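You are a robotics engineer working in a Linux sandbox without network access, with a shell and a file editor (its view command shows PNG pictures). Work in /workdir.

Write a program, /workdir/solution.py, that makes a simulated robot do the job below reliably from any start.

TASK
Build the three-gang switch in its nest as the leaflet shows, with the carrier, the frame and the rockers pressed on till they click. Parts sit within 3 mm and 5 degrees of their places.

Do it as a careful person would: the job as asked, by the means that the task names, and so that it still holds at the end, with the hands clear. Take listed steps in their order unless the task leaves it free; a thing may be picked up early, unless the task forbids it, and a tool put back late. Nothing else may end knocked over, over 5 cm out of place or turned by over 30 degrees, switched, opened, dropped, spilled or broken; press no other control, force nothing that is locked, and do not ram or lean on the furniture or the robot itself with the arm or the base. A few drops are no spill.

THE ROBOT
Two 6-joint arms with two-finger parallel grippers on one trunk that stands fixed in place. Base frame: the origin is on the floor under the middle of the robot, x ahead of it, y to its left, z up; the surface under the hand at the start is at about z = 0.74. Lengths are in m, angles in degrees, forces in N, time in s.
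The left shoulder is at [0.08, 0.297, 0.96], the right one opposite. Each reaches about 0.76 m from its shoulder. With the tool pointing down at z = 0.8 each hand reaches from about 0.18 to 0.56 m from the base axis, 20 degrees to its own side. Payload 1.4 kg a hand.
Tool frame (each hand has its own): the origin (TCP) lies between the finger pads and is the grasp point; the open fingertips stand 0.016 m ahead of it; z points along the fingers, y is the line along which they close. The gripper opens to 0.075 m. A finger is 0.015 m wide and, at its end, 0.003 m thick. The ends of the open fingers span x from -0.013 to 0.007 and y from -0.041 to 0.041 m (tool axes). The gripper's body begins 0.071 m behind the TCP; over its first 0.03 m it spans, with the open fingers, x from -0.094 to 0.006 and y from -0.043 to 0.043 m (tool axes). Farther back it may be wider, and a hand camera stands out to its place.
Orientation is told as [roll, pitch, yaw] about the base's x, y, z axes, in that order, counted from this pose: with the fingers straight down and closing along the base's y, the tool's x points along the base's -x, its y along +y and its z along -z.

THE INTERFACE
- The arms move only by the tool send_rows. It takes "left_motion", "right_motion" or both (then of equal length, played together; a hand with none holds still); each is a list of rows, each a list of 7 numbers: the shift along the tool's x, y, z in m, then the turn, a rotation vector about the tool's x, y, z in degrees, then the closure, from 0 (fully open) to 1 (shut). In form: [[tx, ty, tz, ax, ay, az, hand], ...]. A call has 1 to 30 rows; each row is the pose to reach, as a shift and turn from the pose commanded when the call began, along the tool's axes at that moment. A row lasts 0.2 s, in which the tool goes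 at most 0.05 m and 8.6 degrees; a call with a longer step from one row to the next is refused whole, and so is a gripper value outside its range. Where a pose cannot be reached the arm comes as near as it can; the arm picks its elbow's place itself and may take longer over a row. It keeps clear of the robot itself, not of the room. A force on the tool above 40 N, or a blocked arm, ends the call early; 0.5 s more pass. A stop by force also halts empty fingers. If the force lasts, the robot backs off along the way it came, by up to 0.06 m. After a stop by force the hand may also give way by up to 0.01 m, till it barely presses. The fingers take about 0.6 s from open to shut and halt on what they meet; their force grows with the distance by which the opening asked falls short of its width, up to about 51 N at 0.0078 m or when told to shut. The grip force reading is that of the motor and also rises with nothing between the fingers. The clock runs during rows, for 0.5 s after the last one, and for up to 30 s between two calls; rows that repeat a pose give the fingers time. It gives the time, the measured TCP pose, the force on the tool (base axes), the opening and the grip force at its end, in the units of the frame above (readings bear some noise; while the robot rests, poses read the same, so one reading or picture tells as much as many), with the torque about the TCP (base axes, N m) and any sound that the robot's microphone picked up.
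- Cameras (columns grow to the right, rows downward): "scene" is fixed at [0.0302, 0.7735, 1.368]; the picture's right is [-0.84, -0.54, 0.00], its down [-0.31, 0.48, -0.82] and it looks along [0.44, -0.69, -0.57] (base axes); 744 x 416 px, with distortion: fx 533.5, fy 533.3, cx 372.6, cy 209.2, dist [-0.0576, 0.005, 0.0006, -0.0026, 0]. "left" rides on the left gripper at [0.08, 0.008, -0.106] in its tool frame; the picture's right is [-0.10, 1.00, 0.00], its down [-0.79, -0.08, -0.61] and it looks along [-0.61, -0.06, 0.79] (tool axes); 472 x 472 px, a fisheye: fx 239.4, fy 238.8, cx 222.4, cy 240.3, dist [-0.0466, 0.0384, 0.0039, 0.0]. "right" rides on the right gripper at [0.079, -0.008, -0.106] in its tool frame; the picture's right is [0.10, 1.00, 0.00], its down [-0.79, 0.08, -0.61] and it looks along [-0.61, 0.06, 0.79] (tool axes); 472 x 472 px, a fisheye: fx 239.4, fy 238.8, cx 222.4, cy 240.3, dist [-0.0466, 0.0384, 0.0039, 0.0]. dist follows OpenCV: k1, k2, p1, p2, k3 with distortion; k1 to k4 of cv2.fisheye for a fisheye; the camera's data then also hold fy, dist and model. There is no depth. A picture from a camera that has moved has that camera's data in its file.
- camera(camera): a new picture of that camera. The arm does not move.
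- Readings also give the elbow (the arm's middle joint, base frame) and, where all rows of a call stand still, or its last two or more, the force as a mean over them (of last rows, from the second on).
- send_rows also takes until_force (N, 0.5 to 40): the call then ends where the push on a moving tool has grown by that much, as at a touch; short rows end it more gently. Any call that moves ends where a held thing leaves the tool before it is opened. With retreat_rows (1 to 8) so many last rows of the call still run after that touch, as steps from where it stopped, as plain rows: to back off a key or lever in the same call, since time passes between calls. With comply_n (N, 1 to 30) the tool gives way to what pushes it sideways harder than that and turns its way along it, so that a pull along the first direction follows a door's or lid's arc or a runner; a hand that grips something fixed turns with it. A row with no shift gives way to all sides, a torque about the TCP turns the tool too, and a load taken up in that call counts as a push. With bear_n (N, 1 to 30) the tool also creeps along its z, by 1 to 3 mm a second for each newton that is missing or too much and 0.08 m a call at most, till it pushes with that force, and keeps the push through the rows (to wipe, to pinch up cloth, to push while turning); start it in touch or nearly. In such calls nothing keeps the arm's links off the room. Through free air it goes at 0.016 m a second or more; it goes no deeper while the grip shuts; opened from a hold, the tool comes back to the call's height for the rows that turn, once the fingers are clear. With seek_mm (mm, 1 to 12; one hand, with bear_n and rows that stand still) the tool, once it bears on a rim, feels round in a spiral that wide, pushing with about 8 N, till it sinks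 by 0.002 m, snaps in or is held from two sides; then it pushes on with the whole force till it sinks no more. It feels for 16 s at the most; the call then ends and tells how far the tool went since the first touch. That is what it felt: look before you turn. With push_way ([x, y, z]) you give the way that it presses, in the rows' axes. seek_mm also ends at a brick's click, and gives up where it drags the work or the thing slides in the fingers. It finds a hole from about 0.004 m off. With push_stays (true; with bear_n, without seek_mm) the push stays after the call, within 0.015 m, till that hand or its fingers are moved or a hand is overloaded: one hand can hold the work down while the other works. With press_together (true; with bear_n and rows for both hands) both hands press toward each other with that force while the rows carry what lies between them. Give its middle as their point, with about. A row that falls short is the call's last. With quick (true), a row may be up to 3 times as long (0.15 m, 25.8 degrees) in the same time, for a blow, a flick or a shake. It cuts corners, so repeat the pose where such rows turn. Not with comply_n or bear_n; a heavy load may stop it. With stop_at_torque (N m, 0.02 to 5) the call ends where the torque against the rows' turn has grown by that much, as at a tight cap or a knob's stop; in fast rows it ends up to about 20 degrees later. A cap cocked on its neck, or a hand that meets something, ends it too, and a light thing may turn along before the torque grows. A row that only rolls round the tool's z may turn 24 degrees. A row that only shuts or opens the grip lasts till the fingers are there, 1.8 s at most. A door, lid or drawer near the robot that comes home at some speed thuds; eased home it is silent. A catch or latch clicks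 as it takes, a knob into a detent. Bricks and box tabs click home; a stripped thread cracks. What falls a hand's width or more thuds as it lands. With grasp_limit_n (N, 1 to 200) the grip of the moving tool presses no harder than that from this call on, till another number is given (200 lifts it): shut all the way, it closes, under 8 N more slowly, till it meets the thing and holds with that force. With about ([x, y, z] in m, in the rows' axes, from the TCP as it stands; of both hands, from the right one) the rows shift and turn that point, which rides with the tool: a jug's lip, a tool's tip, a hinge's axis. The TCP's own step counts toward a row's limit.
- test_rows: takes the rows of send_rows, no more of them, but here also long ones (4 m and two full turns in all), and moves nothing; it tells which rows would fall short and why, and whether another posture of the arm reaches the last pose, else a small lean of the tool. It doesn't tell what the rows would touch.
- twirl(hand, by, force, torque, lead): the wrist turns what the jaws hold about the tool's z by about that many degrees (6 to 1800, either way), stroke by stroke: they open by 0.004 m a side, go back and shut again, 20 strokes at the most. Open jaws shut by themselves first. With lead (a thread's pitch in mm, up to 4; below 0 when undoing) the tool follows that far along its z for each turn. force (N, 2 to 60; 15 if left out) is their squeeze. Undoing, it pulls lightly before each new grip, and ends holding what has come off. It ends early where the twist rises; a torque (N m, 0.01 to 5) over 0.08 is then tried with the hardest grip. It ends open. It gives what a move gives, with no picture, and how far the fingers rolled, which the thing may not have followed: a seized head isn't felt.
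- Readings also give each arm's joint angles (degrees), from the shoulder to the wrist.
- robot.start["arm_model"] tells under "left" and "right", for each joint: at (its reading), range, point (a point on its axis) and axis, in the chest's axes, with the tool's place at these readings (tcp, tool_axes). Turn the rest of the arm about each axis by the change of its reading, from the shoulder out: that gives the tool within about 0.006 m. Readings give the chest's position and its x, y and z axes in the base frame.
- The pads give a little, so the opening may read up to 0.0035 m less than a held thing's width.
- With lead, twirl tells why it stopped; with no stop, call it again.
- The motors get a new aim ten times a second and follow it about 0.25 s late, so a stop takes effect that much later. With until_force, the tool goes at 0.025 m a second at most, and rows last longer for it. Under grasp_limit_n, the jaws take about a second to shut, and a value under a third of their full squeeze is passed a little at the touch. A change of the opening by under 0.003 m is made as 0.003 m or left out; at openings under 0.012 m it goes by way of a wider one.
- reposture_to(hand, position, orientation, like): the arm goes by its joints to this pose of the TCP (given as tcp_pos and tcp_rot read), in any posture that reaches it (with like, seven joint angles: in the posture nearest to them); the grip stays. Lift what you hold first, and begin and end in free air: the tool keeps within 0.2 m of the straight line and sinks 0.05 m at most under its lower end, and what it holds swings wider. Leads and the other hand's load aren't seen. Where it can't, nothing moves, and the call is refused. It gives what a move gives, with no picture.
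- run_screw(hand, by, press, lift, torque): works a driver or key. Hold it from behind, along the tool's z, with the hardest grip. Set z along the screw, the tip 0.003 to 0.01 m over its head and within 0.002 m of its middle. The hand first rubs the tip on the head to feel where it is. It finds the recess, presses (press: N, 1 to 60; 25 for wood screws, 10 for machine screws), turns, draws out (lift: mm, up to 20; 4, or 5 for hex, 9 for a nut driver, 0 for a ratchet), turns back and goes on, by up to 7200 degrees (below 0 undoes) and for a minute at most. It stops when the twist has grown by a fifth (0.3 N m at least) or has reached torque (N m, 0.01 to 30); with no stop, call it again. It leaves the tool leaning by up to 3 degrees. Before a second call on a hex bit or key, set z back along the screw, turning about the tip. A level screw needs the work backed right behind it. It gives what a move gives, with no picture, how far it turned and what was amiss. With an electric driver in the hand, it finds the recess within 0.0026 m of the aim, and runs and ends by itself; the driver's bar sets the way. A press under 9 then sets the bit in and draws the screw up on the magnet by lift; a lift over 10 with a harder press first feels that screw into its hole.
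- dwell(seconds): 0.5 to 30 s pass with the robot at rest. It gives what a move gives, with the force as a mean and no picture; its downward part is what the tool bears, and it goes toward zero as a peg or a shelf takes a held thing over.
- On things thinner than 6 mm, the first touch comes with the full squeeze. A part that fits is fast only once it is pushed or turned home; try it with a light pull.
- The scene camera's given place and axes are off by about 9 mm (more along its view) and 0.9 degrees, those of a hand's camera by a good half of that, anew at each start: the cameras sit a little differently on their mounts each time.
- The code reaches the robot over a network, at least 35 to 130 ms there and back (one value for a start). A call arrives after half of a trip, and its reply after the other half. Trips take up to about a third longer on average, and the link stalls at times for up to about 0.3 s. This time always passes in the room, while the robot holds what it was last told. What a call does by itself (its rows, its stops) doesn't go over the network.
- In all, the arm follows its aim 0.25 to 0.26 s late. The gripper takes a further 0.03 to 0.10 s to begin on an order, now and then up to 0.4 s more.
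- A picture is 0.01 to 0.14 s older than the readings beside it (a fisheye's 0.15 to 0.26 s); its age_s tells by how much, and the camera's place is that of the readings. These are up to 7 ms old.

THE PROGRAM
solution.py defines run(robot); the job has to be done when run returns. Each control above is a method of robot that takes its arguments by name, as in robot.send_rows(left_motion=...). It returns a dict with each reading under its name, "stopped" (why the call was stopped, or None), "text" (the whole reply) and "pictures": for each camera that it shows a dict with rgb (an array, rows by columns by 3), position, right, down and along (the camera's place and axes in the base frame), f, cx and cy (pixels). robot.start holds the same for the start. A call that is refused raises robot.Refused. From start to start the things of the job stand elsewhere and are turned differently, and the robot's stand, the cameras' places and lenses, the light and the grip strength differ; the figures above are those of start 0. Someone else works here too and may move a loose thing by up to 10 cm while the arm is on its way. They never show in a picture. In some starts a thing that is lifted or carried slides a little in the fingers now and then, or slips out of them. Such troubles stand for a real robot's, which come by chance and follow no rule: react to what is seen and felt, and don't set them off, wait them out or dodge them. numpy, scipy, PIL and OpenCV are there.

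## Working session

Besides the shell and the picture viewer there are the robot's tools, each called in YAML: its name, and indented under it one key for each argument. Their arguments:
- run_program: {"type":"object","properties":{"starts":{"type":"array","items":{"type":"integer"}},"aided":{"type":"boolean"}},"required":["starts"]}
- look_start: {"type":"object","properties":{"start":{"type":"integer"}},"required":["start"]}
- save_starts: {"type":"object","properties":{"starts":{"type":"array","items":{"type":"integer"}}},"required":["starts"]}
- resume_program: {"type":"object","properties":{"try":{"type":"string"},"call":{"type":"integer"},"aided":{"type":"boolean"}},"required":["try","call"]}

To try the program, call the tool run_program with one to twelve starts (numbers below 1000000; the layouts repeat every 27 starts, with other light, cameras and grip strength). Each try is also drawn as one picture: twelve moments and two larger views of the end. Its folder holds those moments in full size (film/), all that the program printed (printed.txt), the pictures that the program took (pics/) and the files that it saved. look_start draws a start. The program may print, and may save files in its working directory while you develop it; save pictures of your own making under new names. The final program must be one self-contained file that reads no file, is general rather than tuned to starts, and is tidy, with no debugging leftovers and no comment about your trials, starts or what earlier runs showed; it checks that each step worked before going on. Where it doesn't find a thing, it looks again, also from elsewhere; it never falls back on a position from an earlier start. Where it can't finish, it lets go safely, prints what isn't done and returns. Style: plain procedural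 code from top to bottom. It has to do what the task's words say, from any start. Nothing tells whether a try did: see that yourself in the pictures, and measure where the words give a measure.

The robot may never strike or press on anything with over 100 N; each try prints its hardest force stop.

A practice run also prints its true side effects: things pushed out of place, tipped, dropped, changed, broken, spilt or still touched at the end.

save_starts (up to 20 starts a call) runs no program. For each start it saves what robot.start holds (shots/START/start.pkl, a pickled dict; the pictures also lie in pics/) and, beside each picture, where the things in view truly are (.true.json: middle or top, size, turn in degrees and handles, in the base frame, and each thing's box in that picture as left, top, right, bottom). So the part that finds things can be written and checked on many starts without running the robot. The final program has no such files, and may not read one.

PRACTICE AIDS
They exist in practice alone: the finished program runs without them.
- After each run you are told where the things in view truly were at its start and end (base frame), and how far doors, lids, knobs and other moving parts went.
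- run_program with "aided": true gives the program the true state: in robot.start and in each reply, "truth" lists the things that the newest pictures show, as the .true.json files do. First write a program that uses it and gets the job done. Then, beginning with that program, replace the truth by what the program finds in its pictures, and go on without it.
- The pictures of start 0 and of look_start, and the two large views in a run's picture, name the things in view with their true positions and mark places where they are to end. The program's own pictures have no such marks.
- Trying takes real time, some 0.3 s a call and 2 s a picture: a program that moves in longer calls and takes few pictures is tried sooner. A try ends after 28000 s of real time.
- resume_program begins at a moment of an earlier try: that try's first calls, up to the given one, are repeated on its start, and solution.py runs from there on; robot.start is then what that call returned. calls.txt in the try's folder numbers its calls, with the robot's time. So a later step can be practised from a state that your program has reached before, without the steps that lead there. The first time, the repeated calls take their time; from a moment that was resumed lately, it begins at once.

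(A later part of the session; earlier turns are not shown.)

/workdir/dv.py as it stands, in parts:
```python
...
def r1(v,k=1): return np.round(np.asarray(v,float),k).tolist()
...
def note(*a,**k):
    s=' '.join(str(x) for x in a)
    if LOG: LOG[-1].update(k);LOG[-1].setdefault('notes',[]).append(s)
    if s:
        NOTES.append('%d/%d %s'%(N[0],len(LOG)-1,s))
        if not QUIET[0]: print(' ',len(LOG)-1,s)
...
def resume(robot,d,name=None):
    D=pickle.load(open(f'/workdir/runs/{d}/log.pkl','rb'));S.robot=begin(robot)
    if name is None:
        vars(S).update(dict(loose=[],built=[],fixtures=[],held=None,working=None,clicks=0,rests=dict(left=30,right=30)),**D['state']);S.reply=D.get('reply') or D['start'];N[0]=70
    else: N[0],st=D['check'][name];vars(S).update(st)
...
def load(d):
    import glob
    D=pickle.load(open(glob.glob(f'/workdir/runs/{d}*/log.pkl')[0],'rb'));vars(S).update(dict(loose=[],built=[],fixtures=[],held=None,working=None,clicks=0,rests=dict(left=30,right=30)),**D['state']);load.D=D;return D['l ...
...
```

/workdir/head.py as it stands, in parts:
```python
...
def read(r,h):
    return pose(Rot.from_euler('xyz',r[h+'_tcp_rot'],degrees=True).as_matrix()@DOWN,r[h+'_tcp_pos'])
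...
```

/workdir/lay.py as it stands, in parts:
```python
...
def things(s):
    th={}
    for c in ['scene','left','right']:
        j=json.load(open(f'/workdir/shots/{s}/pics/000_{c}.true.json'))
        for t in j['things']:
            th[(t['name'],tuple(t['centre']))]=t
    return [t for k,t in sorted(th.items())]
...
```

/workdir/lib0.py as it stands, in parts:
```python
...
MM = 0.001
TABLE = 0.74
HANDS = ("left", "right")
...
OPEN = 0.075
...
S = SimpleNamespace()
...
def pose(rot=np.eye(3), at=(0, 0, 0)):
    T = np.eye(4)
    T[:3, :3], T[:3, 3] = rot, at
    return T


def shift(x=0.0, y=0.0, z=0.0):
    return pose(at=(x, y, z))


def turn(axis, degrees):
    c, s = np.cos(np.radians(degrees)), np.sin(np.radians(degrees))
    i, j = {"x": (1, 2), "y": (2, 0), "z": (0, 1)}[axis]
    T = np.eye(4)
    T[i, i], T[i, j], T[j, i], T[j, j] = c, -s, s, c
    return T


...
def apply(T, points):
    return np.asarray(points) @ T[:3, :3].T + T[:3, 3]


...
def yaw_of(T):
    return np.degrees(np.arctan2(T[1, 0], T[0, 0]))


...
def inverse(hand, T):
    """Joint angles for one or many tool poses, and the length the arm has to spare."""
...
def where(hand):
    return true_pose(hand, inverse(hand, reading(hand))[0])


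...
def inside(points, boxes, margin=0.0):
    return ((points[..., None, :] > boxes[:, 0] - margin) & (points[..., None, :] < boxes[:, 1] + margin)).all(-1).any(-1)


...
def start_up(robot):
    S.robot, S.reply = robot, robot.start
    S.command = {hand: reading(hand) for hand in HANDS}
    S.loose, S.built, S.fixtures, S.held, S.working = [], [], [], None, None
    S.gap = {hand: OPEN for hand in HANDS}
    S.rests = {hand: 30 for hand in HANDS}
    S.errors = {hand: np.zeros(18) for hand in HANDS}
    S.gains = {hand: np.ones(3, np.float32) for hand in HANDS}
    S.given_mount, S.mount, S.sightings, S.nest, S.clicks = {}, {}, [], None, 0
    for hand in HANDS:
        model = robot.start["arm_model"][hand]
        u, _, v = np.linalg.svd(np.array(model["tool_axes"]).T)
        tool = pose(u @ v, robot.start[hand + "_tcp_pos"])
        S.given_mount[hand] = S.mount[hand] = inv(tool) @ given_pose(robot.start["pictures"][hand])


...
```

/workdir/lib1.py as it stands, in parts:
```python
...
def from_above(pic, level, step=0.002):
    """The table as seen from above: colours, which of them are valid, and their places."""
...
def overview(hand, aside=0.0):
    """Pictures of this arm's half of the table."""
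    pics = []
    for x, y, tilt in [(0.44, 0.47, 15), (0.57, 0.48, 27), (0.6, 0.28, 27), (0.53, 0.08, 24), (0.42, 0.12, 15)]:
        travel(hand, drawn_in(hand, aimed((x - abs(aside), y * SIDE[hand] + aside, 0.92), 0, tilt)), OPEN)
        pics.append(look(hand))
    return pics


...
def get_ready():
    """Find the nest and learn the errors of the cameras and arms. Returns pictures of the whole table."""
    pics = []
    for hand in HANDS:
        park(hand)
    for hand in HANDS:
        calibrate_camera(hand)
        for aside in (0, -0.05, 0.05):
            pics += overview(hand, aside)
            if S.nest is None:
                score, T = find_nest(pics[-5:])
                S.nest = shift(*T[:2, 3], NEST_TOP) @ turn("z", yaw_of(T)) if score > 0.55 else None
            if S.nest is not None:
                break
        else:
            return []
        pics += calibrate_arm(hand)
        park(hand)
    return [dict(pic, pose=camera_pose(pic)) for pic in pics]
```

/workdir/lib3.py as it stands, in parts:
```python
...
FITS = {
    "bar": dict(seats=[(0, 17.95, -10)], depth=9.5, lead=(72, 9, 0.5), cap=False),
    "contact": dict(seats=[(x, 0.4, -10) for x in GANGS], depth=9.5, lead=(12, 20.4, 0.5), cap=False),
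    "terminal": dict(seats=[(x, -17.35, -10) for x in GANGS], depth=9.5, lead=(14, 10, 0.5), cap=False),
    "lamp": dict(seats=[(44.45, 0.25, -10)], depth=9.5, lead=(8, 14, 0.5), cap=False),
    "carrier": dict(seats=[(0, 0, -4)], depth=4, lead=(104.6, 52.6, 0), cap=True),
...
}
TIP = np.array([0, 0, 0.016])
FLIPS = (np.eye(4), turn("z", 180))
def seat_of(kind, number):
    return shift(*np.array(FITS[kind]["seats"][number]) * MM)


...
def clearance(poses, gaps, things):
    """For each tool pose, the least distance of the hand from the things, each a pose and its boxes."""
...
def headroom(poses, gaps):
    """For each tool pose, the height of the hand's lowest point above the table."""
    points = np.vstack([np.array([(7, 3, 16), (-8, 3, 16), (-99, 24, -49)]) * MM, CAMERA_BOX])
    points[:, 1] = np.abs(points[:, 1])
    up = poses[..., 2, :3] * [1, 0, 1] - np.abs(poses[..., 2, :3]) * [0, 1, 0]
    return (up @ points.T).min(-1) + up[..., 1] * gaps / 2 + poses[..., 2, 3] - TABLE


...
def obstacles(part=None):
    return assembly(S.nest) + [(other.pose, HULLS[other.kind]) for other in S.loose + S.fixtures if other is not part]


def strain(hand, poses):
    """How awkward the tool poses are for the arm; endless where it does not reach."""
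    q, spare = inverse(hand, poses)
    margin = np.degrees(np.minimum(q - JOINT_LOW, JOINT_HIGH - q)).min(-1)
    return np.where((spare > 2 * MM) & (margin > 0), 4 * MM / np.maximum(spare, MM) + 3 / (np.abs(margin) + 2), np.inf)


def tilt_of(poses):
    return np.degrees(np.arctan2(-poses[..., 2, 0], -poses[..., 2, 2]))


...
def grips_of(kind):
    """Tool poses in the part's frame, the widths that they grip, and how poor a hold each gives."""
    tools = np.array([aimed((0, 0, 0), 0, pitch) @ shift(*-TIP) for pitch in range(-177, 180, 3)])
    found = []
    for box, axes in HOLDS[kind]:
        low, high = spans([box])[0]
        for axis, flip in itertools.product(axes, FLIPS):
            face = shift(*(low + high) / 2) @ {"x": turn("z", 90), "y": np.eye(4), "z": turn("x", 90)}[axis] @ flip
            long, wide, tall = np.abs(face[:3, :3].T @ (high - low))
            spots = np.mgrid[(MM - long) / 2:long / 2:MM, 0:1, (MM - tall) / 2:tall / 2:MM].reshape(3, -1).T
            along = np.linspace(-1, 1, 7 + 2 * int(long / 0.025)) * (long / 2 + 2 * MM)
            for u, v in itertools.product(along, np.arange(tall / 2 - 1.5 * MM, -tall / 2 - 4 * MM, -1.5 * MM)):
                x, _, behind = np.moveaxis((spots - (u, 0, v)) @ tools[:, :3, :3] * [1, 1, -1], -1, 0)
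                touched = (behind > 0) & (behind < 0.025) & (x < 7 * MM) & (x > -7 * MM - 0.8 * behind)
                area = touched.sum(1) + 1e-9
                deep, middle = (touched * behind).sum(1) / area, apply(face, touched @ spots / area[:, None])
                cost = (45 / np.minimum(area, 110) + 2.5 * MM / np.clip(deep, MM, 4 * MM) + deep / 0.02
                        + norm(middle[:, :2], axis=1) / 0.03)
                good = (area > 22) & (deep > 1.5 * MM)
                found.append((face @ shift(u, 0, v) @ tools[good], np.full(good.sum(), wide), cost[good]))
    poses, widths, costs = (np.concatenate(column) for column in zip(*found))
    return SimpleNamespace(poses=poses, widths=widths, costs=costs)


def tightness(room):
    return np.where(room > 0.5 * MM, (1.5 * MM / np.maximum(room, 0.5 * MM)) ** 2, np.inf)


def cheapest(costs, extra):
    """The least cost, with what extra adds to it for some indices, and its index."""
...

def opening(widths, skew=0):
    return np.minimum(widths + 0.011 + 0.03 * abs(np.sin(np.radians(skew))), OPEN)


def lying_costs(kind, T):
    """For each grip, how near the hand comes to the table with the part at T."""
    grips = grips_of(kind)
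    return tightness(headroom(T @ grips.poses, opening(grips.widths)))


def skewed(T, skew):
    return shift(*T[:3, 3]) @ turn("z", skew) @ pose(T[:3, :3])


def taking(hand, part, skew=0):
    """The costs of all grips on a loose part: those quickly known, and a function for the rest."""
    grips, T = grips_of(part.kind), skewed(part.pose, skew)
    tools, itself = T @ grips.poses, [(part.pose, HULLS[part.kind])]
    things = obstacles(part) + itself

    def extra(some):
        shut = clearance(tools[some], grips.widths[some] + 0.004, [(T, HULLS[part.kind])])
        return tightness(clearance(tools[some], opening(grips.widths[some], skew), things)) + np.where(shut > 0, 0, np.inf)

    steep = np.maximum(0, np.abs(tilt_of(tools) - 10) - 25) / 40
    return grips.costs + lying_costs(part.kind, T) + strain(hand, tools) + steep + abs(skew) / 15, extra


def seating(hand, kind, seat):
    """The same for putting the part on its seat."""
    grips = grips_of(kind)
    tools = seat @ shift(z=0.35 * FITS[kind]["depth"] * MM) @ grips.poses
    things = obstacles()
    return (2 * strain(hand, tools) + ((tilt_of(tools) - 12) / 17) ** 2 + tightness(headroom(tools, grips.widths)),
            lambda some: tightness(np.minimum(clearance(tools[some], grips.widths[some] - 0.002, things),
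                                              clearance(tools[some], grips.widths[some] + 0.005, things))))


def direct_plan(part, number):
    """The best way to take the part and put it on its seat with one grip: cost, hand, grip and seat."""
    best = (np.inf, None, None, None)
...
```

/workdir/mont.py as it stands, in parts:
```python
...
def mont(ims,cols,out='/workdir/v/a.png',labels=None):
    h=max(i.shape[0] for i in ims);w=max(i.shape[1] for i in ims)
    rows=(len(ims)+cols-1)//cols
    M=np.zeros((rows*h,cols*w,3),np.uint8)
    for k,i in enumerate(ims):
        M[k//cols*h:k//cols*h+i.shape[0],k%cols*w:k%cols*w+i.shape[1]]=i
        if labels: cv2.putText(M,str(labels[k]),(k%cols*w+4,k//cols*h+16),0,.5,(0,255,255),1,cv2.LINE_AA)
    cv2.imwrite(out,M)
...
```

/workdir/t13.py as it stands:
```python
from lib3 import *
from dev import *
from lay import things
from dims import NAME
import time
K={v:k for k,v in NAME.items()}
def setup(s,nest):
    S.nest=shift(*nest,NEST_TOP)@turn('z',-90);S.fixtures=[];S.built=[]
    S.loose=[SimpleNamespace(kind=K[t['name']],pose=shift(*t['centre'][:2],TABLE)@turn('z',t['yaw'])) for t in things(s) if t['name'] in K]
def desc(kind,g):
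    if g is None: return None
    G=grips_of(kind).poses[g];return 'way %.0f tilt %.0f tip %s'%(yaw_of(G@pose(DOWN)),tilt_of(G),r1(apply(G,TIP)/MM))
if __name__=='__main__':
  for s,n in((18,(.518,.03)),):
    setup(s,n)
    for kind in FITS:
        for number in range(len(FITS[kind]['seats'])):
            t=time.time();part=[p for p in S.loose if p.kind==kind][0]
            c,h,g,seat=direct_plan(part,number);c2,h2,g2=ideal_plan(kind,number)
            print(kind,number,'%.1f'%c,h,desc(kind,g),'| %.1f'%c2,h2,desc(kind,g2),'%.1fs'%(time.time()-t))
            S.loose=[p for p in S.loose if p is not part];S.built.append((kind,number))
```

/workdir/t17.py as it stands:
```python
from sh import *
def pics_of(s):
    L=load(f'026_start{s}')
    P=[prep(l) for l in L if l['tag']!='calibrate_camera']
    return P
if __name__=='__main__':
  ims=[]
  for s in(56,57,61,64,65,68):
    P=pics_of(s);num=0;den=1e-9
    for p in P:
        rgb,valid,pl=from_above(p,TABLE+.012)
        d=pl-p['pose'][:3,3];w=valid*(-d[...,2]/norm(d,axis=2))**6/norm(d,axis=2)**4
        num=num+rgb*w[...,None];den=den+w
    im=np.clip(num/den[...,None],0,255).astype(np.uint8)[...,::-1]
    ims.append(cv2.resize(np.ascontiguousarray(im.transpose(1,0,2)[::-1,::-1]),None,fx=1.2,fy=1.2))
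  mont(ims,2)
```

```bash
cd /workdir; python - <<'E'
s=open('lib2.py').read()
i,j=s.index('    beyond = cv2.morph'),s.index('    beyond &= ')
s=s[:i]+'''    beyond = (cv2.morphologyEx(np.uint8(things > 0.5), cv2.MORPH_OPEN, np.ones((39, 39))) > 0) | (places[..., 0] > 0.81)
'''+s[j:]
s=s.replace('''            if missing(part.kind, found) and part.score > 0.42 and things[mask].mean() > 0.25:''','''            if missing(part.kind, found) and part.score > 0.42 and things[mask].sum() > 0.25 * mask.sum():''')
open('lib2.py','w').write(s)
E
cat >> t18.py <<'E'
    if len(sys.argv)>3:
        tot=0;w=1e-9
        for p in P:
            rgb,valid,pl=from_above(p,TABLE+.012);a=valid*view_worth(p,pl);tot=tot+rgb*a[...,None];w=w+a
        im=np.clip(tot/w[...,None],0,255).astype(np.uint8)[...,::-1].copy();im[S.room<.004]//=2
        im=cv2.resize(np.ascontiguousarray(im.transpose(1,0,2)[::-1,::-1]),None,fx=1.2,fy=1.2)
        for p in S.loose+S.fixtures: cv2.putText(im,'%s%.0f'%(p.kind[:4],p.score*100),(int((.66-p.pose[1,3])*600)+6,int((.86-p.pose[0,3])*600)),0,.4,(0,255,255),1,cv2.LINE_AA)
        globals().setdefault('ims',[]).append(im);mont(ims,2)
E
python t18.py "56,57,61,65,68,72" xx 1 2>/dev/null
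```

```text
56 9.4s 16 gauge [8.3, 2.9, 0.8] rms 3.0 [('holder', 0.86), ('rest', 0.81)] MISS toggle [0.345, -0.078, 0.753]; MISS toggle [0.616, 0.081, 0.753]; MISS toggle [0.633, 0.148, 0.753]

57 9.4s 16 gauge [-1.6, 12.1, 2.1] rms 3.3 [('holder', 0.86), ('rest', 0.82)] frame [0.545, -0.348] s0.85 d[2.0, -3.0] yaw-1 tilt12/11; rocker [0.697, -0.122] s0.71 d[-2.0, -7.0] yaw2 tilt0/0

61 10.9s 16 gauge [-1.4, 13.6, 1.3] rms 4.1 [('holder', 0.87), ('rest', 0.81)] MISS toggle [0.348, -0.039, 0.753]; MISS toggle [0.395, -0.016, 0.753]; MISS toggle [0.731, -0.028, 0.753]; MISS rocker [0.434, 0.063, 0.746]; MISS rocker [0.475, -0.114, 0.746]; MISS rocker [0.494, 0.116, 0.746]; bar [0.541, -0.176] s0.72 d[-2.0, -7.0] yaw-0 tilt0/0; terminal [0.669, 0.154] s0.74 d[0.0, 1.0] yaw5 tilt180/0

65 10.6s 16 gauge [6.1, 2.1, 0.6] rms 4.0 [('holder', 0.89), ('rest', 0.66)] frame [0.54, -0.327] s0.85 d[-0.0, -6.0] yaw0 tilt9/9; lamp [0.314, 0.462] s0.82 d[-0.0, 4.0] yaw50 tilt0/0; terminal [0.705, 0.04] s0.66 d[7.0, -9.0] yaw7 tilt90/0

68 10.1s 16 gauge [8.2, -6.8, -1.6] rms 3.1 [('holder', 0.86), ('rest', 0.58)] MISS toggle [0.479, -0.052, 0.753]; terminal [0.62, 0.284] s0.80 d[0.0, 4.0] yaw2 tilt180/0

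72 11.1s 10 gauge [1.2, 5.6, 0.6] rms 1.9 [('holder', 0.79), ('rest', 0.77)] MISS toggle [0.387, -0.088, 0.753]; MISS toggle [0.625, -0.279, 0.753]; MISS toggle [0.65, -0.013, 0.753]; MISS rocker [0.376, 0.021, 0.746]; MISS rocker [0.531, -0.107, 0.746]; MISS rocker [0.739, -0.214, 0.746]; terminal [0.488, 0.373] s0.73 d[-2.0, 1.0] yaw-10 tilt0/0; contact [0.352, -0.023] s0.78 d[-0.0, -1.0] yaw0 tilt180/0
```

View /workdir/v/a.png

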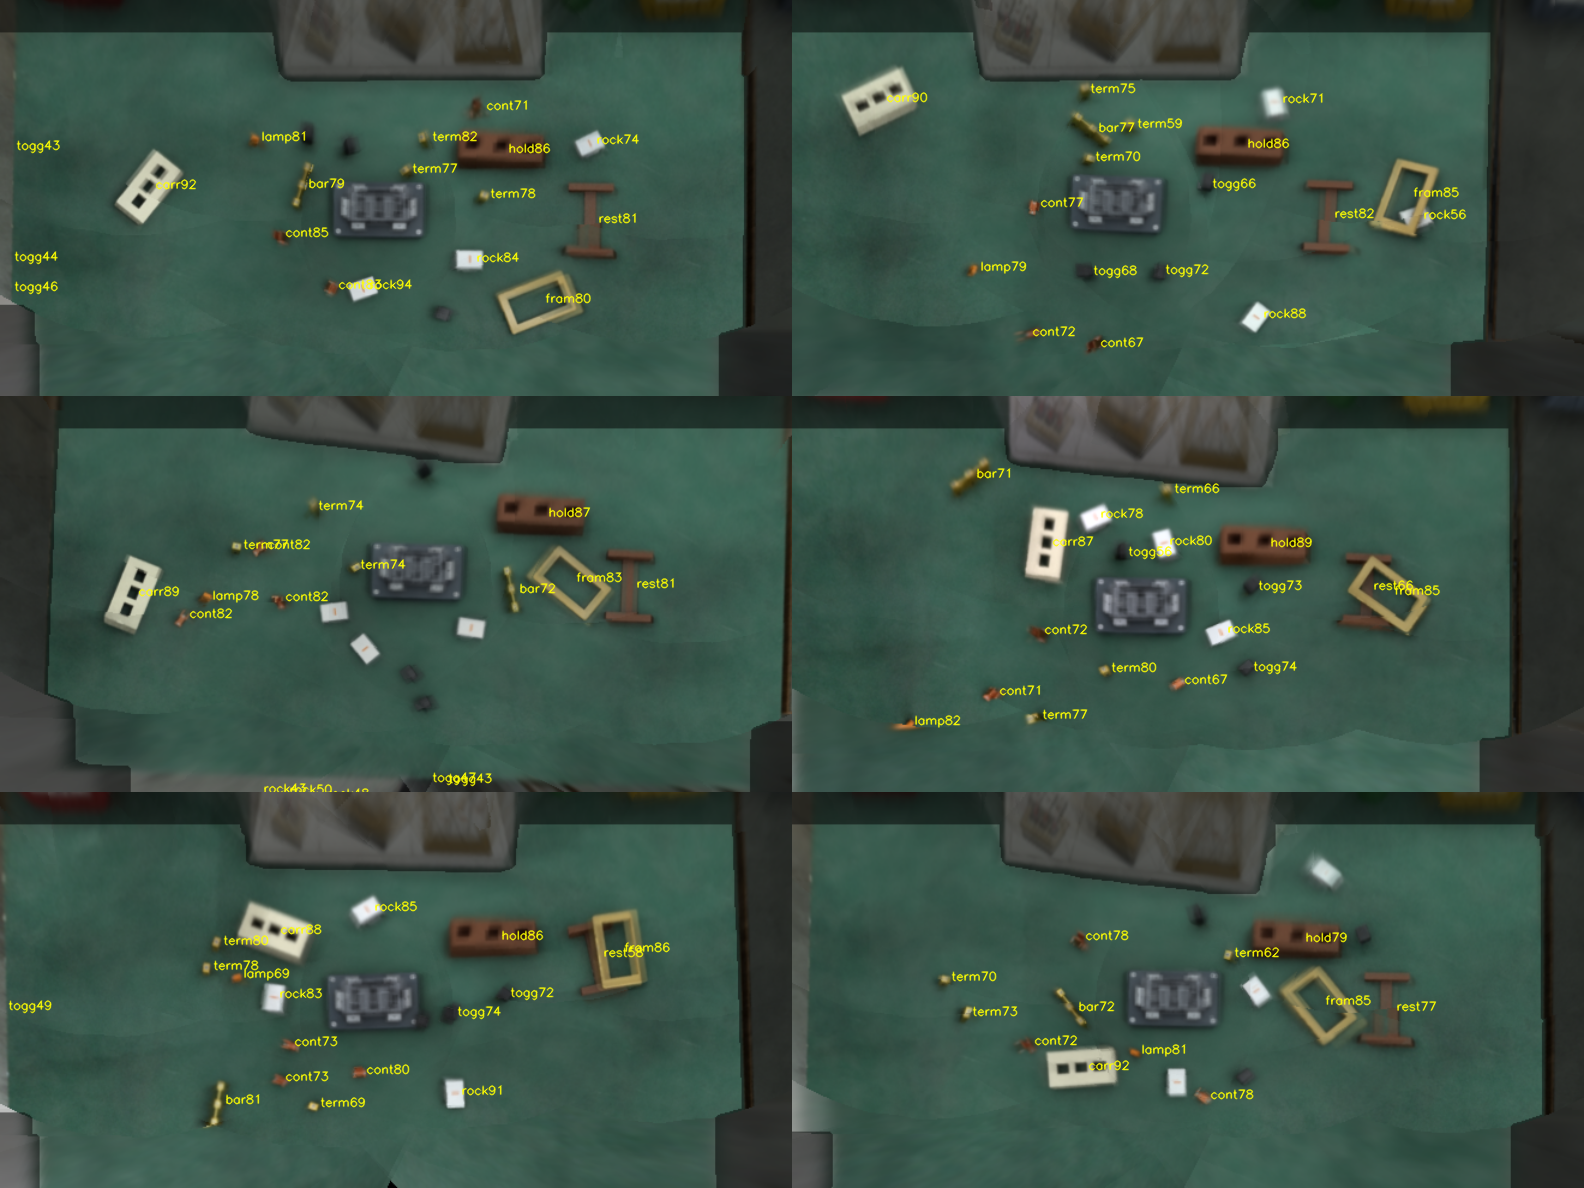

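```bash
cd /workdir; python - <<'E'
s=open('lib2.py').read()
i,j=s.index('    beyond = (cv2.morph'),s.index('    things[(S.room')
s=s[:i]+'''    S.places, S.room = places, room_on_mat(things, places)
'''+s[j:]
s=s.replace('''def survey(pics):''','''def room_on_mat(things, places):
    """For each place, how far it is from the mat's edge and from large things that stand on it."""
    green = cv2.morphologyEx(np.uint8(things < 0.3), cv2.MORPH_OPEN, np.ones((9, 9)))
    mat = np.zeros_like(green)
    cv2.fillConvexPoly(mat, cv2.convexHull(max(cv2.findContours(green, cv2.RETR_EXTERNAL, cv2.CHAIN_APPROX_SIMPLE)[0],
                                               key=cv2.contourArea)), 1)
    large = cv2.morphologyEx(np.uint8(things > 0.5), cv2.MORPH_OPEN, np.ones((39, 39))) > 0
    mat[large & ~footprint(places, S.nest, NEST_BOXES, 0.05) | (places[..., 0] > 0.82)] = 0
    return cv2.distanceTransform(np.pad(mat, 1), cv2.DIST_L2, 3)[1:-1, 1:-1] * 0.002


def survey(pics):''')
s=s.replace("things[(S.room < 0.004)","things[(S.room < 0.007)")
s=s.replace('''        best = other if other.score > best.score + 0.04 else best
    return best


# ---------------------------------------------------------------- surveying''','''        best = other if other.score > best.score + (0.03 if kind in S.upset else 0.15) else best
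    return best


# ---------------------------------------------------------------- surveying''')
s=s.replace('''    if best.score < 0.62 and kind not in FIXTURES:''','''    if (best.score < 0.62 or kind in S.upset) and kind not in FIXTURES:''')
open('lib2.py','w').write(s)
s=open('lib0.py').read()
s=s.replace('''    S.loose, S.built, S.fixtures, S.held, S.working = [], [], [], None, None''','''    S.loose, S.built, S.fixtures, S.upset, S.held, S.working = [], [], [], set(), None, None''')
open('lib0.py','w').write(s)
s=open('dv.py').read()
s=s.replace("working=None,clicks=0,","working=None,clicks=0,upset=set(),")
open('dv.py','w').write(s)
s=open('lib1.py').read()
s=s.replace("[(0.44, 0.47, 15), (0.57, 0.48, 27), (0.6, 0.28, 27), (0.53, 0.08, 24), (0.42, 0.12, 15)]","[(0.3, 0.4, 0), (0.44, 0.47, 15), (0.57, 0.48, 27), (0.6, 0.28, 27), (0.53, 0.08, 24),\n                       (0.42, 0.12, 15), (0.29, 0.15, 0)]").replace("pics[-5:]","pics[-7:]")
open('lib1.py','w').write(s)
E
python t18.py "56,57,58,61,64,65,68,72,74,77"
```

```text
56 8.7s 16 gauge [8.2, 2.8, 0.8] rms 3.0 [('holder', 0.86), ('rest', 0.81)] 
57 9.9s 16 gauge [-1.6, 12.1, 2.1] rms 3.3 [('holder', 0.86), ('rest', 0.82)] frame [0.545, -0.348] s0.85 d[2.0, -3.0] yaw-1 tilt12/11; rocker [0.697, -0.122] s0.71 d[-2.0, -7.0] yaw2 tilt0/0
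58 9.0s 16 gauge [-5.9, 3.6, 0.3] rms 3.1 [('holder', 0.86), ('rest', 0.83)] 
61 9.4s 16 gauge [-1.4, 13.3, 1.2] rms 3.6 [('holder', 0.87), ('rest', 0.81)] bar [0.541, -0.176] s0.72 d[-3.0, -7.0] yaw-1 tilt0/0; toggle [0.731, -0.028] s0.53 d[-0.0, -1.0] yaw-1 tilt0/0; terminal [0.669, 0.154] s0.74 d[-1.0, 1.0] yaw5 tilt180/0
64 9.3s 16 gauge [2.4, -9.5, -1.4] rms 2.2 [('holder', 0.88), ('rest', 0.76)] frame [0.559, -0.489] s0.84 d[1.0, -0.0] yaw0 tilt6/7
65 10.6s 16 gauge [6.3, 2.1, 0.7] rms 2.8 [('holder', 0.89), ('rest', 0.66)] frame [0.54, -0.327] s0.85 d[-0.0, -6.0] yaw0 tilt9/9; lamp [0.314, 0.462] s0.82 d[-0.0, 4.0] yaw50 tilt0/0
68 9.5s 16 gauge [7.9, -7.0, -1.6] rms 3.0 [('holder', 0.86), ('rest', 0.58)] terminal [0.62, 0.284] s0.80 d[0.0, 4.0] yaw2 tilt180/0
72 9.6s 16 gauge [2.2, 6.4, 0.9] rms 4.3 [('holder', 0.79), ('rest', 0.77)] terminal [0.488, 0.373] s0.73 d[-4.0, 2.0] yaw-10 tilt0/0; contact [0.352, -0.023] s0.78 d[-0.0, -1.0] yaw0 tilt180/0; rocker [0.739, -0.214] s0.62 d[-6.0, -9.0] yaw-1 tilt0/0
74 8.3s 16 gauge [0.7, -1.4, -0.6] rms 3.3 [('holder', 0.88), ('rest', 0.83)] toggle [0.708, -0.011] s0.54 d[-1.0, -2.0] yaw-2 tilt0/0; terminal [0.498, 0.331] s0.77 d[-2.0, 8.0] yaw5 tilt0/0
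77 9.3s 16 gauge [3.8, -5.1, -0.3] rms 4.2 [('holder', 0.87), ('rest', 0.83)] MISS toggle [0.689, -0.142, 0.753]; MISS terminal [0.627, 0.057, 0.749]
```

```bash
cd /workdir; python t18.py "77," " t" | head -30; python - <<'E'
import pickle
from lib4 import *
D=pickle.load(open('sv77.pkl','rb'))
for p in D['loose']:
    if p.kind in('toggle','terminal'): print(p.kind,p.pose[:3,3].round(3),round(p.score,2))
E
```

```text
77 9.4s 16 gauge [3.8, -5.1, -0.3] rms 4.2 [('holder', 0.87), ('rest', 0.83)] MISS toggle [0.689, -0.142, 0.753]; MISS terminal [0.627, 0.057, 0.749]
0/-1 offer toggle [0.604, 0.156] 0.61
0/-1 offer toggle [0.394, -0.298] 0.72
0/-1 offer toggle [0.698, -0.138] 0.51
0/-1 offer toggle [0.478, -0.3] 0.35
0/-1 offer toggle [0.75, -0.244] 0.55
0/-1 offer toggle [0.69, 0.082] 0.37
0/-1 offer toggle [0.626, 0.142] 0.56
0/-1 offer terminal [0.59, 0.2] 0.69
0/-1 offer terminal [0.356, 0.332] 0.76
0/-1 offer terminal [0.628, 0.062] 0.64
0/-1 offer terminal [0.528, 0.202] 0.49
0/-1 offer terminal [0.406, 0.282] 0.67
0/-1 offer terminal [0.432, 0.298] 0.64
0/-1 offer terminal [0.53, 0.216] 0.49
terminal [0.354 0.333 0.74 ] 0.76
toggle [ 0.39  -0.302  0.74 ] 0.72
terminal [0.588 0.202 0.74 ] 0.69
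terminal [0.406 0.284 0.74 ] 0.67
toggle [0.598 0.154 0.74 ] 0.61
toggle [0.612 0.159 0.766] 0.56
```

```bash
cd /workdir; python - <<'E'
s=open('lib2.py').read()
i,j=s.index('    found = []\n    for kinds'),s.index('    S.loose = [part for')
s=s[:i]+'''    found = []
    for kinds in (("holder", "carrier", "frame"), ("rest", "rocker", "bar"), ("toggle", "contact", "terminal", "lamp")):
        offers = []
        for kind in (kind for kind in kinds if missing(kind, found)):
            radius, evidence = norm(size_of(kind)[:2]) / 2, things * likeness(kind, rgb)
            for at in spots_of(evidence, places, kind):
                part = recognise(best_views(pics, at, radius)[:1], kind, at, 0.008 + radius / 4)
                mask = footprint(places, part.pose, HULLS[kind], 0)
                offers.append((part.score + 0.4 * evidence[mask].sum() / (mask.sum() + 1), part))
                note("offer", kind, r1(at[:2], 3), "%.2f %.2f" % (part.score, offers[-1][0]))
        for merit, part in sorted(offers, key=lambda offer: -offer[0]):
            taken = any(inside(apply(inv(other.pose), centre_of(part.kind, part.pose)), HULLS[other.kind], 0.008)
                        for other in found if other.kind not in ("frame", "rest") and part.kind != "rest")
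            if missing(part.kind, found) and merit > 0.55 and not taken:
                things[footprint(places, part.pose, HULLS[part.kind], 0.003)] = 0
                found.append(part)
'''+s[j:]
s=s.replace('''    if (best.score < 0.62 or kind in S.upset) and kind not in FIXTURES:
        other = locate(pics, kind, at, rests_of(kind), off)
        best = other if other.score > best.score + (0.03 if kind in S.upset else 0.15) else best''','''    if kind in S.upset or (kind == "toggle" and best.score < 0.62):
        other = locate(pics, kind, at, rests_of(kind)[:None if kind in S.upset else -1], off)
        best = other if other.score > best.score + (0.03 if kind in S.upset else 0.1) else best''')
s=s.replace("[:None if kind in S.upset else -1]","")
open('lib2.py','w').write(s)
E
python t18.py "56,57,58,61,64,65,68,72,74,77";python t18.py "77,68" " t"
```

```text
56 5.2s 16 gauge [8.2, 2.8, 0.8] rms 3.0 [('holder', 0.86), ('rest', 0.81)] 
57 5.7s 16 gauge [-1.6, 12.1, 2.1] rms 3.3 [('holder', 0.86), ('rest', 0.82)] frame [0.545, -0.348] s0.85 d[2.0, -3.0] yaw-1 tilt12/11; rocker [0.697, -0.122] s0.71 d[-2.0, -7.0] yaw2 tilt0/0
58 4.8s 16 gauge [-5.9, 3.6, 0.3] rms 3.1 [('holder', 0.86), ('rest', 0.83)] 
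61 5.4s 16 gauge [-1.3, 13.3, 1.2] rms 3.5 [('holder', 0.87), ('rest', 0.81)] bar [0.541, -0.176] s0.72 d[-3.0, -7.0] yaw-1 tilt0/0; toggle [0.731, -0.028] s0.53 d[-0.0, -1.0] yaw-1 tilt0/0
64 5.4s 16 gauge [2.4, -9.5, -1.4] rms 2.2 [('holder', 0.88), ('rest', 0.76)] frame [0.559, -0.489] s0.84 d[1.0, -0.0] yaw0 tilt6/7
65 6.2s 16 gauge [6.2, 2.3, 0.6] rms 3.8 [('holder', 0.89), ('rest', 0.66)] frame [0.54, -0.327] s0.85 d[-1.0, -6.0] yaw0 tilt9/9; toggle [0.546, -0.102] s0.65 d[11.0, -4.0] yaw-0 tilt180/0
68 5.8s 16 gauge [8.0, -7.0, -1.6] rms 3.0 [('holder', 0.86), ('rest', 0.58)] 
72 5.6s 16 gauge [1.9, 6.6, 1.0] rms 4.1 [('holder', 0.79), ('rest', 0.77)] contact [0.352, -0.023] s0.57 d[0.0, -1.0] yaw19 tilt0/0; rocker [0.739, -0.214] s0.62 d[-6.0, -8.0] yaw-1 tilt0/0
74 5.3s 16 gauge [0.7, -1.4, -0.6] rms 3.3 [('holder', 0.88), ('rest', 0.83)] toggle [0.708, -0.011] s0.54 d[-1.0, -2.0] yaw-2 tilt0/0; terminal [0.498, 0.331] s0.77 d[-2.0, 8.0] yaw5 tilt0/0
77 6.0s 16 gauge [3.7, -4.3, -0.2] rms 4.2 [('holder', 0.87), ('rest', 0.83)] bar [0.436, 0.296] s0.76 d[-5.0, 5.0] yaw0 tilt0/0; toggle [0.689, -0.142] s0.51 d[-1.0, -4.0] yaw-2 tilt0/0
77 5.9s 16 gauge [3.7, -4.3, -0.2] rms 4.2 [('holder', 0.87), ('rest', 0.83)] bar [0.436, 0.296] s0.76 d[-5.0, 5.0] yaw0 tilt0/0; toggle [0.689, -0.142] s0.51 d[-1.0, -4.0] yaw-2 tilt0/0
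0/-1 offer toggle [0.604, 0.156] 0.61 0.81
0/-1 offer toggle [0.394, -0.298] 0.72 0.92
0/-1 offer toggle [0.698, -0.138] 0.51 0.62
0/-1 offer toggle [0.478, -0.3] 0.35 0.35
0/-1 offer toggle [0.75, -0.244] 0.55 0.55
0/-1 offer toggle [0.69, 0.082] 0.37 0.40
0/-1 offer toggle [0.626, 0.142] 0.56 0.76
0/-1 offer terminal [0.59, 0.2] 0.69 0.97
0/-1 offer terminal [0.356, 0.332] 0.76 1.08
0/-1 offer terminal [0.628, 0.062] 0.64 0.92
0/-1 offer terminal [0.528, 0.202] 0.49 0.54
0/-1 offer terminal [0.406, 0.282] 0.67 0.79
0/-1 offer terminal [0.432, 0.298] 0.64 0.73
0/-1 offer terminal [0.53, 0.216] 0.49 0.54
68 5.6s 16 gauge [8.0, -7.0, -1.6] rms 3.0 [('holder', 0.86), ('rest', 0.58)] 
0/-1 offer toggle [0.49, -0.092] 0.74 1.06
0/-1 offer toggle [0.522, -0.182] 0.72 0.95
0/-1 offer toggle [0.478, -0.048] 0.70 0.86
0/-1 offer toggle [0.59, 0.15] 0.47 0.52
0/-1 offer toggle [0.614, 0.138] 0.48 0.53
0/-1 offer toggle [0.504, -0.114] 0.60 0.90
0/-1 offer toggle [0.646, 0.036] 0.44 0.46
0/-1 offer terminal [0.606, 0.298] 0.79 1.14
0/-1 offer terminal [0.564, 0.314] 0.78 1.14
0/-1 offer terminal [0.334, 0.136] 0.69 1.02
0/-1 offer terminal [0.306, 0.312] 0.30 0.30
0/-1 offer terminal [0.62, 0.296] 0.59 0.92
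0/-1 offer terminal [0.592, 0.3] 0.79 1.14
0/-1 offer terminal [0.578, 0.316] 0.64 0.95
```

```bash
cd /workdir; python - <<'E'
s=open('lib3.py').read()
i=s.index('def opening')
s=s[:i]+'''def opening(widths, skew=0):
    return np.minimum(widths + 0.011 + 0.03 * abs(np.sin(np.radians(skew))), OPEN)


def lying_costs(kind, T):
    """For each grip, how near the hand comes to the table with the part at T."""
    grips = grips_of(kind)
    return tightness(headroom(T @ grips.poses, opening(grips.widths)))


def skewed(part, skew):
    """The part's pose once fingers that close askew have turned it."""
    centre = centre_of(part.kind, part.pose)
    return shift(*centre) @ turn("z", skew) @ shift(*-centre) @ part.pose


def taking(hand, part, skew=0):
    """The costs of all grips on a loose part: those quickly known, and a function for the rest."""
    grips, T = grips_of(part.kind), skewed(part, skew)
    tools, things = T @ grips.poses, obstacles(part) + [(part.pose, HULLS[part.kind])]

    def extra(some):
        gaps = opening(grips.widths[some], skew)
        room = np.minimum(clearance(tools[some], gaps, things), clearance(shift(z=0.012) @ tools[some], gaps, things))
        shut = clearance(tools[some], grips.widths[some] + 0.004, [(T, HULLS[part.kind])])
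        return tightness(room) + np.where(shut > 0, 0, np.inf)

    steep = np.maximum(0, np.abs(tilt_of(tools) - 10) - 25) / 25
    level = np.where(np.abs(tools[:, 2, 1]) < 0.5, 0, np.inf)
    return grips.costs + lying_costs(part.kind, T) + strain(hand, tools) + steep + level + abs(skew) / 10, extra


def seating(hand, kind, seat):
    """The same for putting the part on its seat."""
    grips = grips_of(kind)
    tools = seat @ shift(z=0.35 * FITS[kind]["depth"] * MM) @ grips.poses
    things = obstacles()
    costs = 2 * strain(hand, tools) + ((tilt_of(tools) - 12) / 17) ** 2 + tightness(headroom(tools, grips.widths))
    return costs + grips.unfit, lambda some: tightness(np.minimum(clearance(tools[some], grips.widths[some] - 0.002, things),
                                                                  clearance(tools[some], grips.widths[some] + 0.005, things)))


# ---------------------------------------------------------------- plans
# A plan takes a part with one hand and grip, and brings it to its seat or to a place on the mat.

NO_PLAN = SimpleNamespace(cost=np.inf)
SKEWS = (0, 12, -12, 24, -24, 36, -36)


def better(*plans):
    return min(plans, key=lambda plan: plan.cost)


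def direct_plan(part, number):
    """The best way to put the part on its seat with one grip."""
    best = NO_PLAN
    for skew, hand in itertools.product(SKEWS, HANDS):
        if best.cost < 3 + abs(skew) / 10:
            break
        first, first_extra = taking(hand, part, skew)
        for flip in FLIPS if first.min() < best.cost else ():
            seat = seat_of(part.kind, number) @ flip
            then, then_extra = seating(hand, part.kind, S.nest @ seat)
            cost, grip = cheapest(np.where(first + then < best.cost, first + then, np.inf),
                                  lambda some: first_extra(some) + then_extra(some))
            best = better(best, SimpleNamespace(cost=cost, part=part, hand=hand, grip=grip, skew=skew, seat=seat, place=None))
    return best


def last_grips(kind, number, rest):
    """For each hand, the best grip for the seat among those that the part allows when it lies like this."""
    found, grips = [], grips_of(kind)
    level = np.where(np.abs((rest @ grips.poses)[:, 2, 1]) < 0.5, 0, np.inf)
    for hand in HANDS:
        options = []
        for flip in FLIPS:
            costs, extra = seating(hand, kind, S.nest @ seat_of(kind, number) @ flip)
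            options.append(cheapest(costs + grips.costs + level + lying_costs(kind, shift(z=TABLE) @ rest), extra))
        found.append((*min(options, key=lambda option: option[0]), hand))
    return [option for option in found if np.isfinite(option[0])]


def free_places(part, rest):
    """Poses on free mat, and what each costs for its lack of room and its distance from the nest."""
    spots, room = S.places[::10, ::10].reshape(-1, 3) * [1, 1, 0] + [0, 0, TABLE], S.room[::10, ::10].ravel()
    for T, boxes in obstacles(part):
        local = apply(inv(T), spots + [0, 0, 0.01])[:, None]
        room = np.minimum(room, norm(np.maximum(0, np.maximum(boxes[:, 0] - local, local - boxes[:, 1])), axis=2).min(1))
    room = room - norm(size_of(part.kind)) / 2
    good = (room > 0.015) & (spots[:, 0] > 0.3) & (spots[:, 0] < 0.6) & (np.abs(spots[:, 1]) < 0.48)
    centred = shift(*-centre_of(part.kind, rest)[:2]) @ rest
    places = np.tile([turn("z", yaw) @ centred for yaw in range(0, 360, 15)], (good.sum(), 1, 1))
    places[:, :3, 3] += np.repeat(spots[good], 24, axis=0)
    return places, np.repeat(0.02 / np.minimum(room, 0.05)[good] + norm(spots - S.nest[:3, 3], axis=1)[good], 24)


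def place_for(part, rest, users, away_from=None):
    """The cheapest free place at which all these hands and grips can be used: its cost and pose."""
    places, costs = free_places(part, rest)
    grips, things = grips_of(part.kind), obstacles(part)
    for hand, grip in users:
        costs = costs + strain(hand, places @ grips.poses[grip]) + 0.004 / np.maximum(inverse(hand, places @ grips.poses[grip])[1], MM)
    if away_from is not None:
        costs[norm(places[:, :3, 3] - away_from, axis=1) < 0.22] = np.inf
    cost, index = cheapest(costs, lambda some: sum(
        tightness(clearance(places[some] @ grips.poses[grip], opening(grips.widths[grip]), things) / 4) for _, grip in users))
    return cost, None if index is None else places[index]


def rest_of(part):
    """How the part lies, whichever way it is turned."""
    return max(rests_of(part.kind), key=lambda rest: max(rest[2, :3] @ (part.pose @ flip)[2, :3] for flip in FLIPS))


def staging_plan(part, number, away_from=None):
    """The best way to lay the part down so that a good grip for its seat becomes possible."""
    best, kind, now = NO_PLAN, part.kind, rest_of(part)
    choices = []
    for index, rest in enumerate(rests_of(kind)):
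        if rest[2, 2] > now[2, 2] + 0.1 or rest is now:
            wobbly = 4 * (kind == "toggle" and index == 0) + 3 * (rest is not now)
            lasts = last_grips(kind, number, rest) or [(15 - 5 * rest[2, 2], None, None)] * (rest is not now)
            choices += [(cost + wobbly, rest @ flip, grip, hand) for cost, grip, hand in lasts for flip in FLIPS[:1 + (index > 0)]]
    for skew, hand in itertools.product(SKEWS, HANDS):
        first, first_extra = taking(hand, part, skew)
        for last_cost, rest, last_grip, last_hand in choices:
            level = np.where(np.abs((rest @ grips_of(kind).poses)[:, 2, 1]) < 0.5, 0, np.inf)
            costs = first + level + lying_costs(kind, shift(z=TABLE) @ rest) / 2 + last_cost
            cost, grip = cheapest(np.where(costs + 1.3 < best.cost, costs, np.inf), first_extra)
            if cost + 1.3 < best.cost:
                users = [(hand, grip)] + [(last_hand, last_grip)] * (last_hand is not None)
                more, place = place_for(part, rest, users, away_from)
                best = better(best, SimpleNamespace(cost=cost + more, part=part, hand=hand, grip=grip, skew=skew, seat=None, place=place))
    return best


def plan_for(part, number):
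    direct = direct_plan(part, number)
    return direct if direct.cost < 6 else better(direct, staging_plan(part, number))
'''
s=s.replace('''found.append((face @ shift(u, 0, v) @ tools[good], np.full(good.sum(), wide), cost[good]))
    poses, widths, costs = (np.concatenate(column) for column in zip(*found))
    return SimpleNamespace(poses=poses, widths=widths, costs=costs)''','''found.append((face @ shift(u, 0, v) @ tools[good], np.full(good.sum(), wide), cost[good],
                              np.full(good.sum(), UNFIT.get((kind, axis), 0))))
    poses, widths, costs, unfit = (np.concatenate(column) for column in zip(*found))
    return SimpleNamespace(poses=poses, widths=widths, costs=costs, unfit=unfit)''')
s=s.replace('''TIP = np.array''','''UNFIT = {("contact", "y"): 4, ("bar", "x"): 2, ("bar", "z"): np.inf}
TIP = np.array''')
open('lib3.py','w').write(s)
E
cat > t19.py <<'E'
from dv import *
from lib4 import *
from t13 import desc
import time,pickle
def show(p): return 'NONE' if not np.isfinite(p.cost) else '%.1f %s sk%d %s %s'%(p.cost,p.hand[0],p.skew,desc(p.part.kind,p.grip),'' if p.place is None else '-> %s %.0f'%(r1(p.place[:2,3],2),yaw_of(p.place)))
if __name__=='__main__':
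  for s in eval(sys.argv[1]):
    vars(S).update(pickle.load(open(f'sv{s}.pkl','rb')));t=time.time();print('start',s)
    for p in S.loose:
        if p.kind=='toggle' and p.pose[2,2]<0: p.pose=shift(*p.pose[:2,3],TABLE)@turn('z',yaw_of(p.pose))
    for kind in FITS:
        for number in (0,2,1)[:COUNTS[kind]]:
          for step in range(3):
            plans=[plan_for(p,number) for p in S.loose if p.kind==kind]
            ok=[p for p in plans if np.isfinite(p.cost)]
            if not ok:
                part=[p for p in S.loose if p.kind==kind][0];print('  NONE',kind,number,r1(part.pose[:2,3],3),round(yaw_of(part.pose)));S.loose.remove(part);break
            p=max(ok,key=lambda p:p.cost)
            if p.cost>6 or p.skew or p.place is not None or step: print('  ',kind,number,r1(p.part.pose[:2,3],2),show(p))
            if p.place is None: S.loose.remove(p.part);break
            p.part.pose=p.place
          S.built.append((kind,number))
    print('  %.0fs'%(time.time()-t))
E
(python t19.py "56,57,58,61,64" > o1.txt 2>&1 & python t19.py "65,68,72,74,77" > o2.txt 2>&1; wait); cat o1.txt o2.txt
```

```text
start 56
   contact 0 [0.68, -0.14] 5.4 r sk0 way 0 tilt 39 tip [2.7, 0.0, 12.0] -> [0.3, 0.04] 135
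   contact 0 [0.3, 0.04] 2.4 l sk0 way 90 tilt 15 tip [0.0, 0.0, 12.0] 
Traceback (most recent call last):
  File "/workdir/t19.py", line 20, in <module>
    if p.place is None: S.loose.remove(p.part);break
                        ~~~~~~~~~~~~~~^^^^^^^^
ValueError: The truth value of an array with more than one element is ambiguous. Use a.any() or a.all()
start 65
   bar 0 [0.72, 0.36] 8.1 l sk0 way -90 tilt 48 tip [-0.0, 0.0, 10.5] -> [0.32, 0.1] -15
   bar 0 [0.32, 0.1] 2.6 l sk0 way 0 tilt 15 tip [2.7, 0.0, 12.0] 
Traceback (most recent call last):
  File "/workdir/t19.py", line 20, in <module>
    if p.place is None: S.loose.remove(p.part);break
                        ~~~~~~~~~~~~~~^^^^^^^^
ValueError: The truth value of an array with more than one element is ambiguous. Use a.any() or a.all()
```

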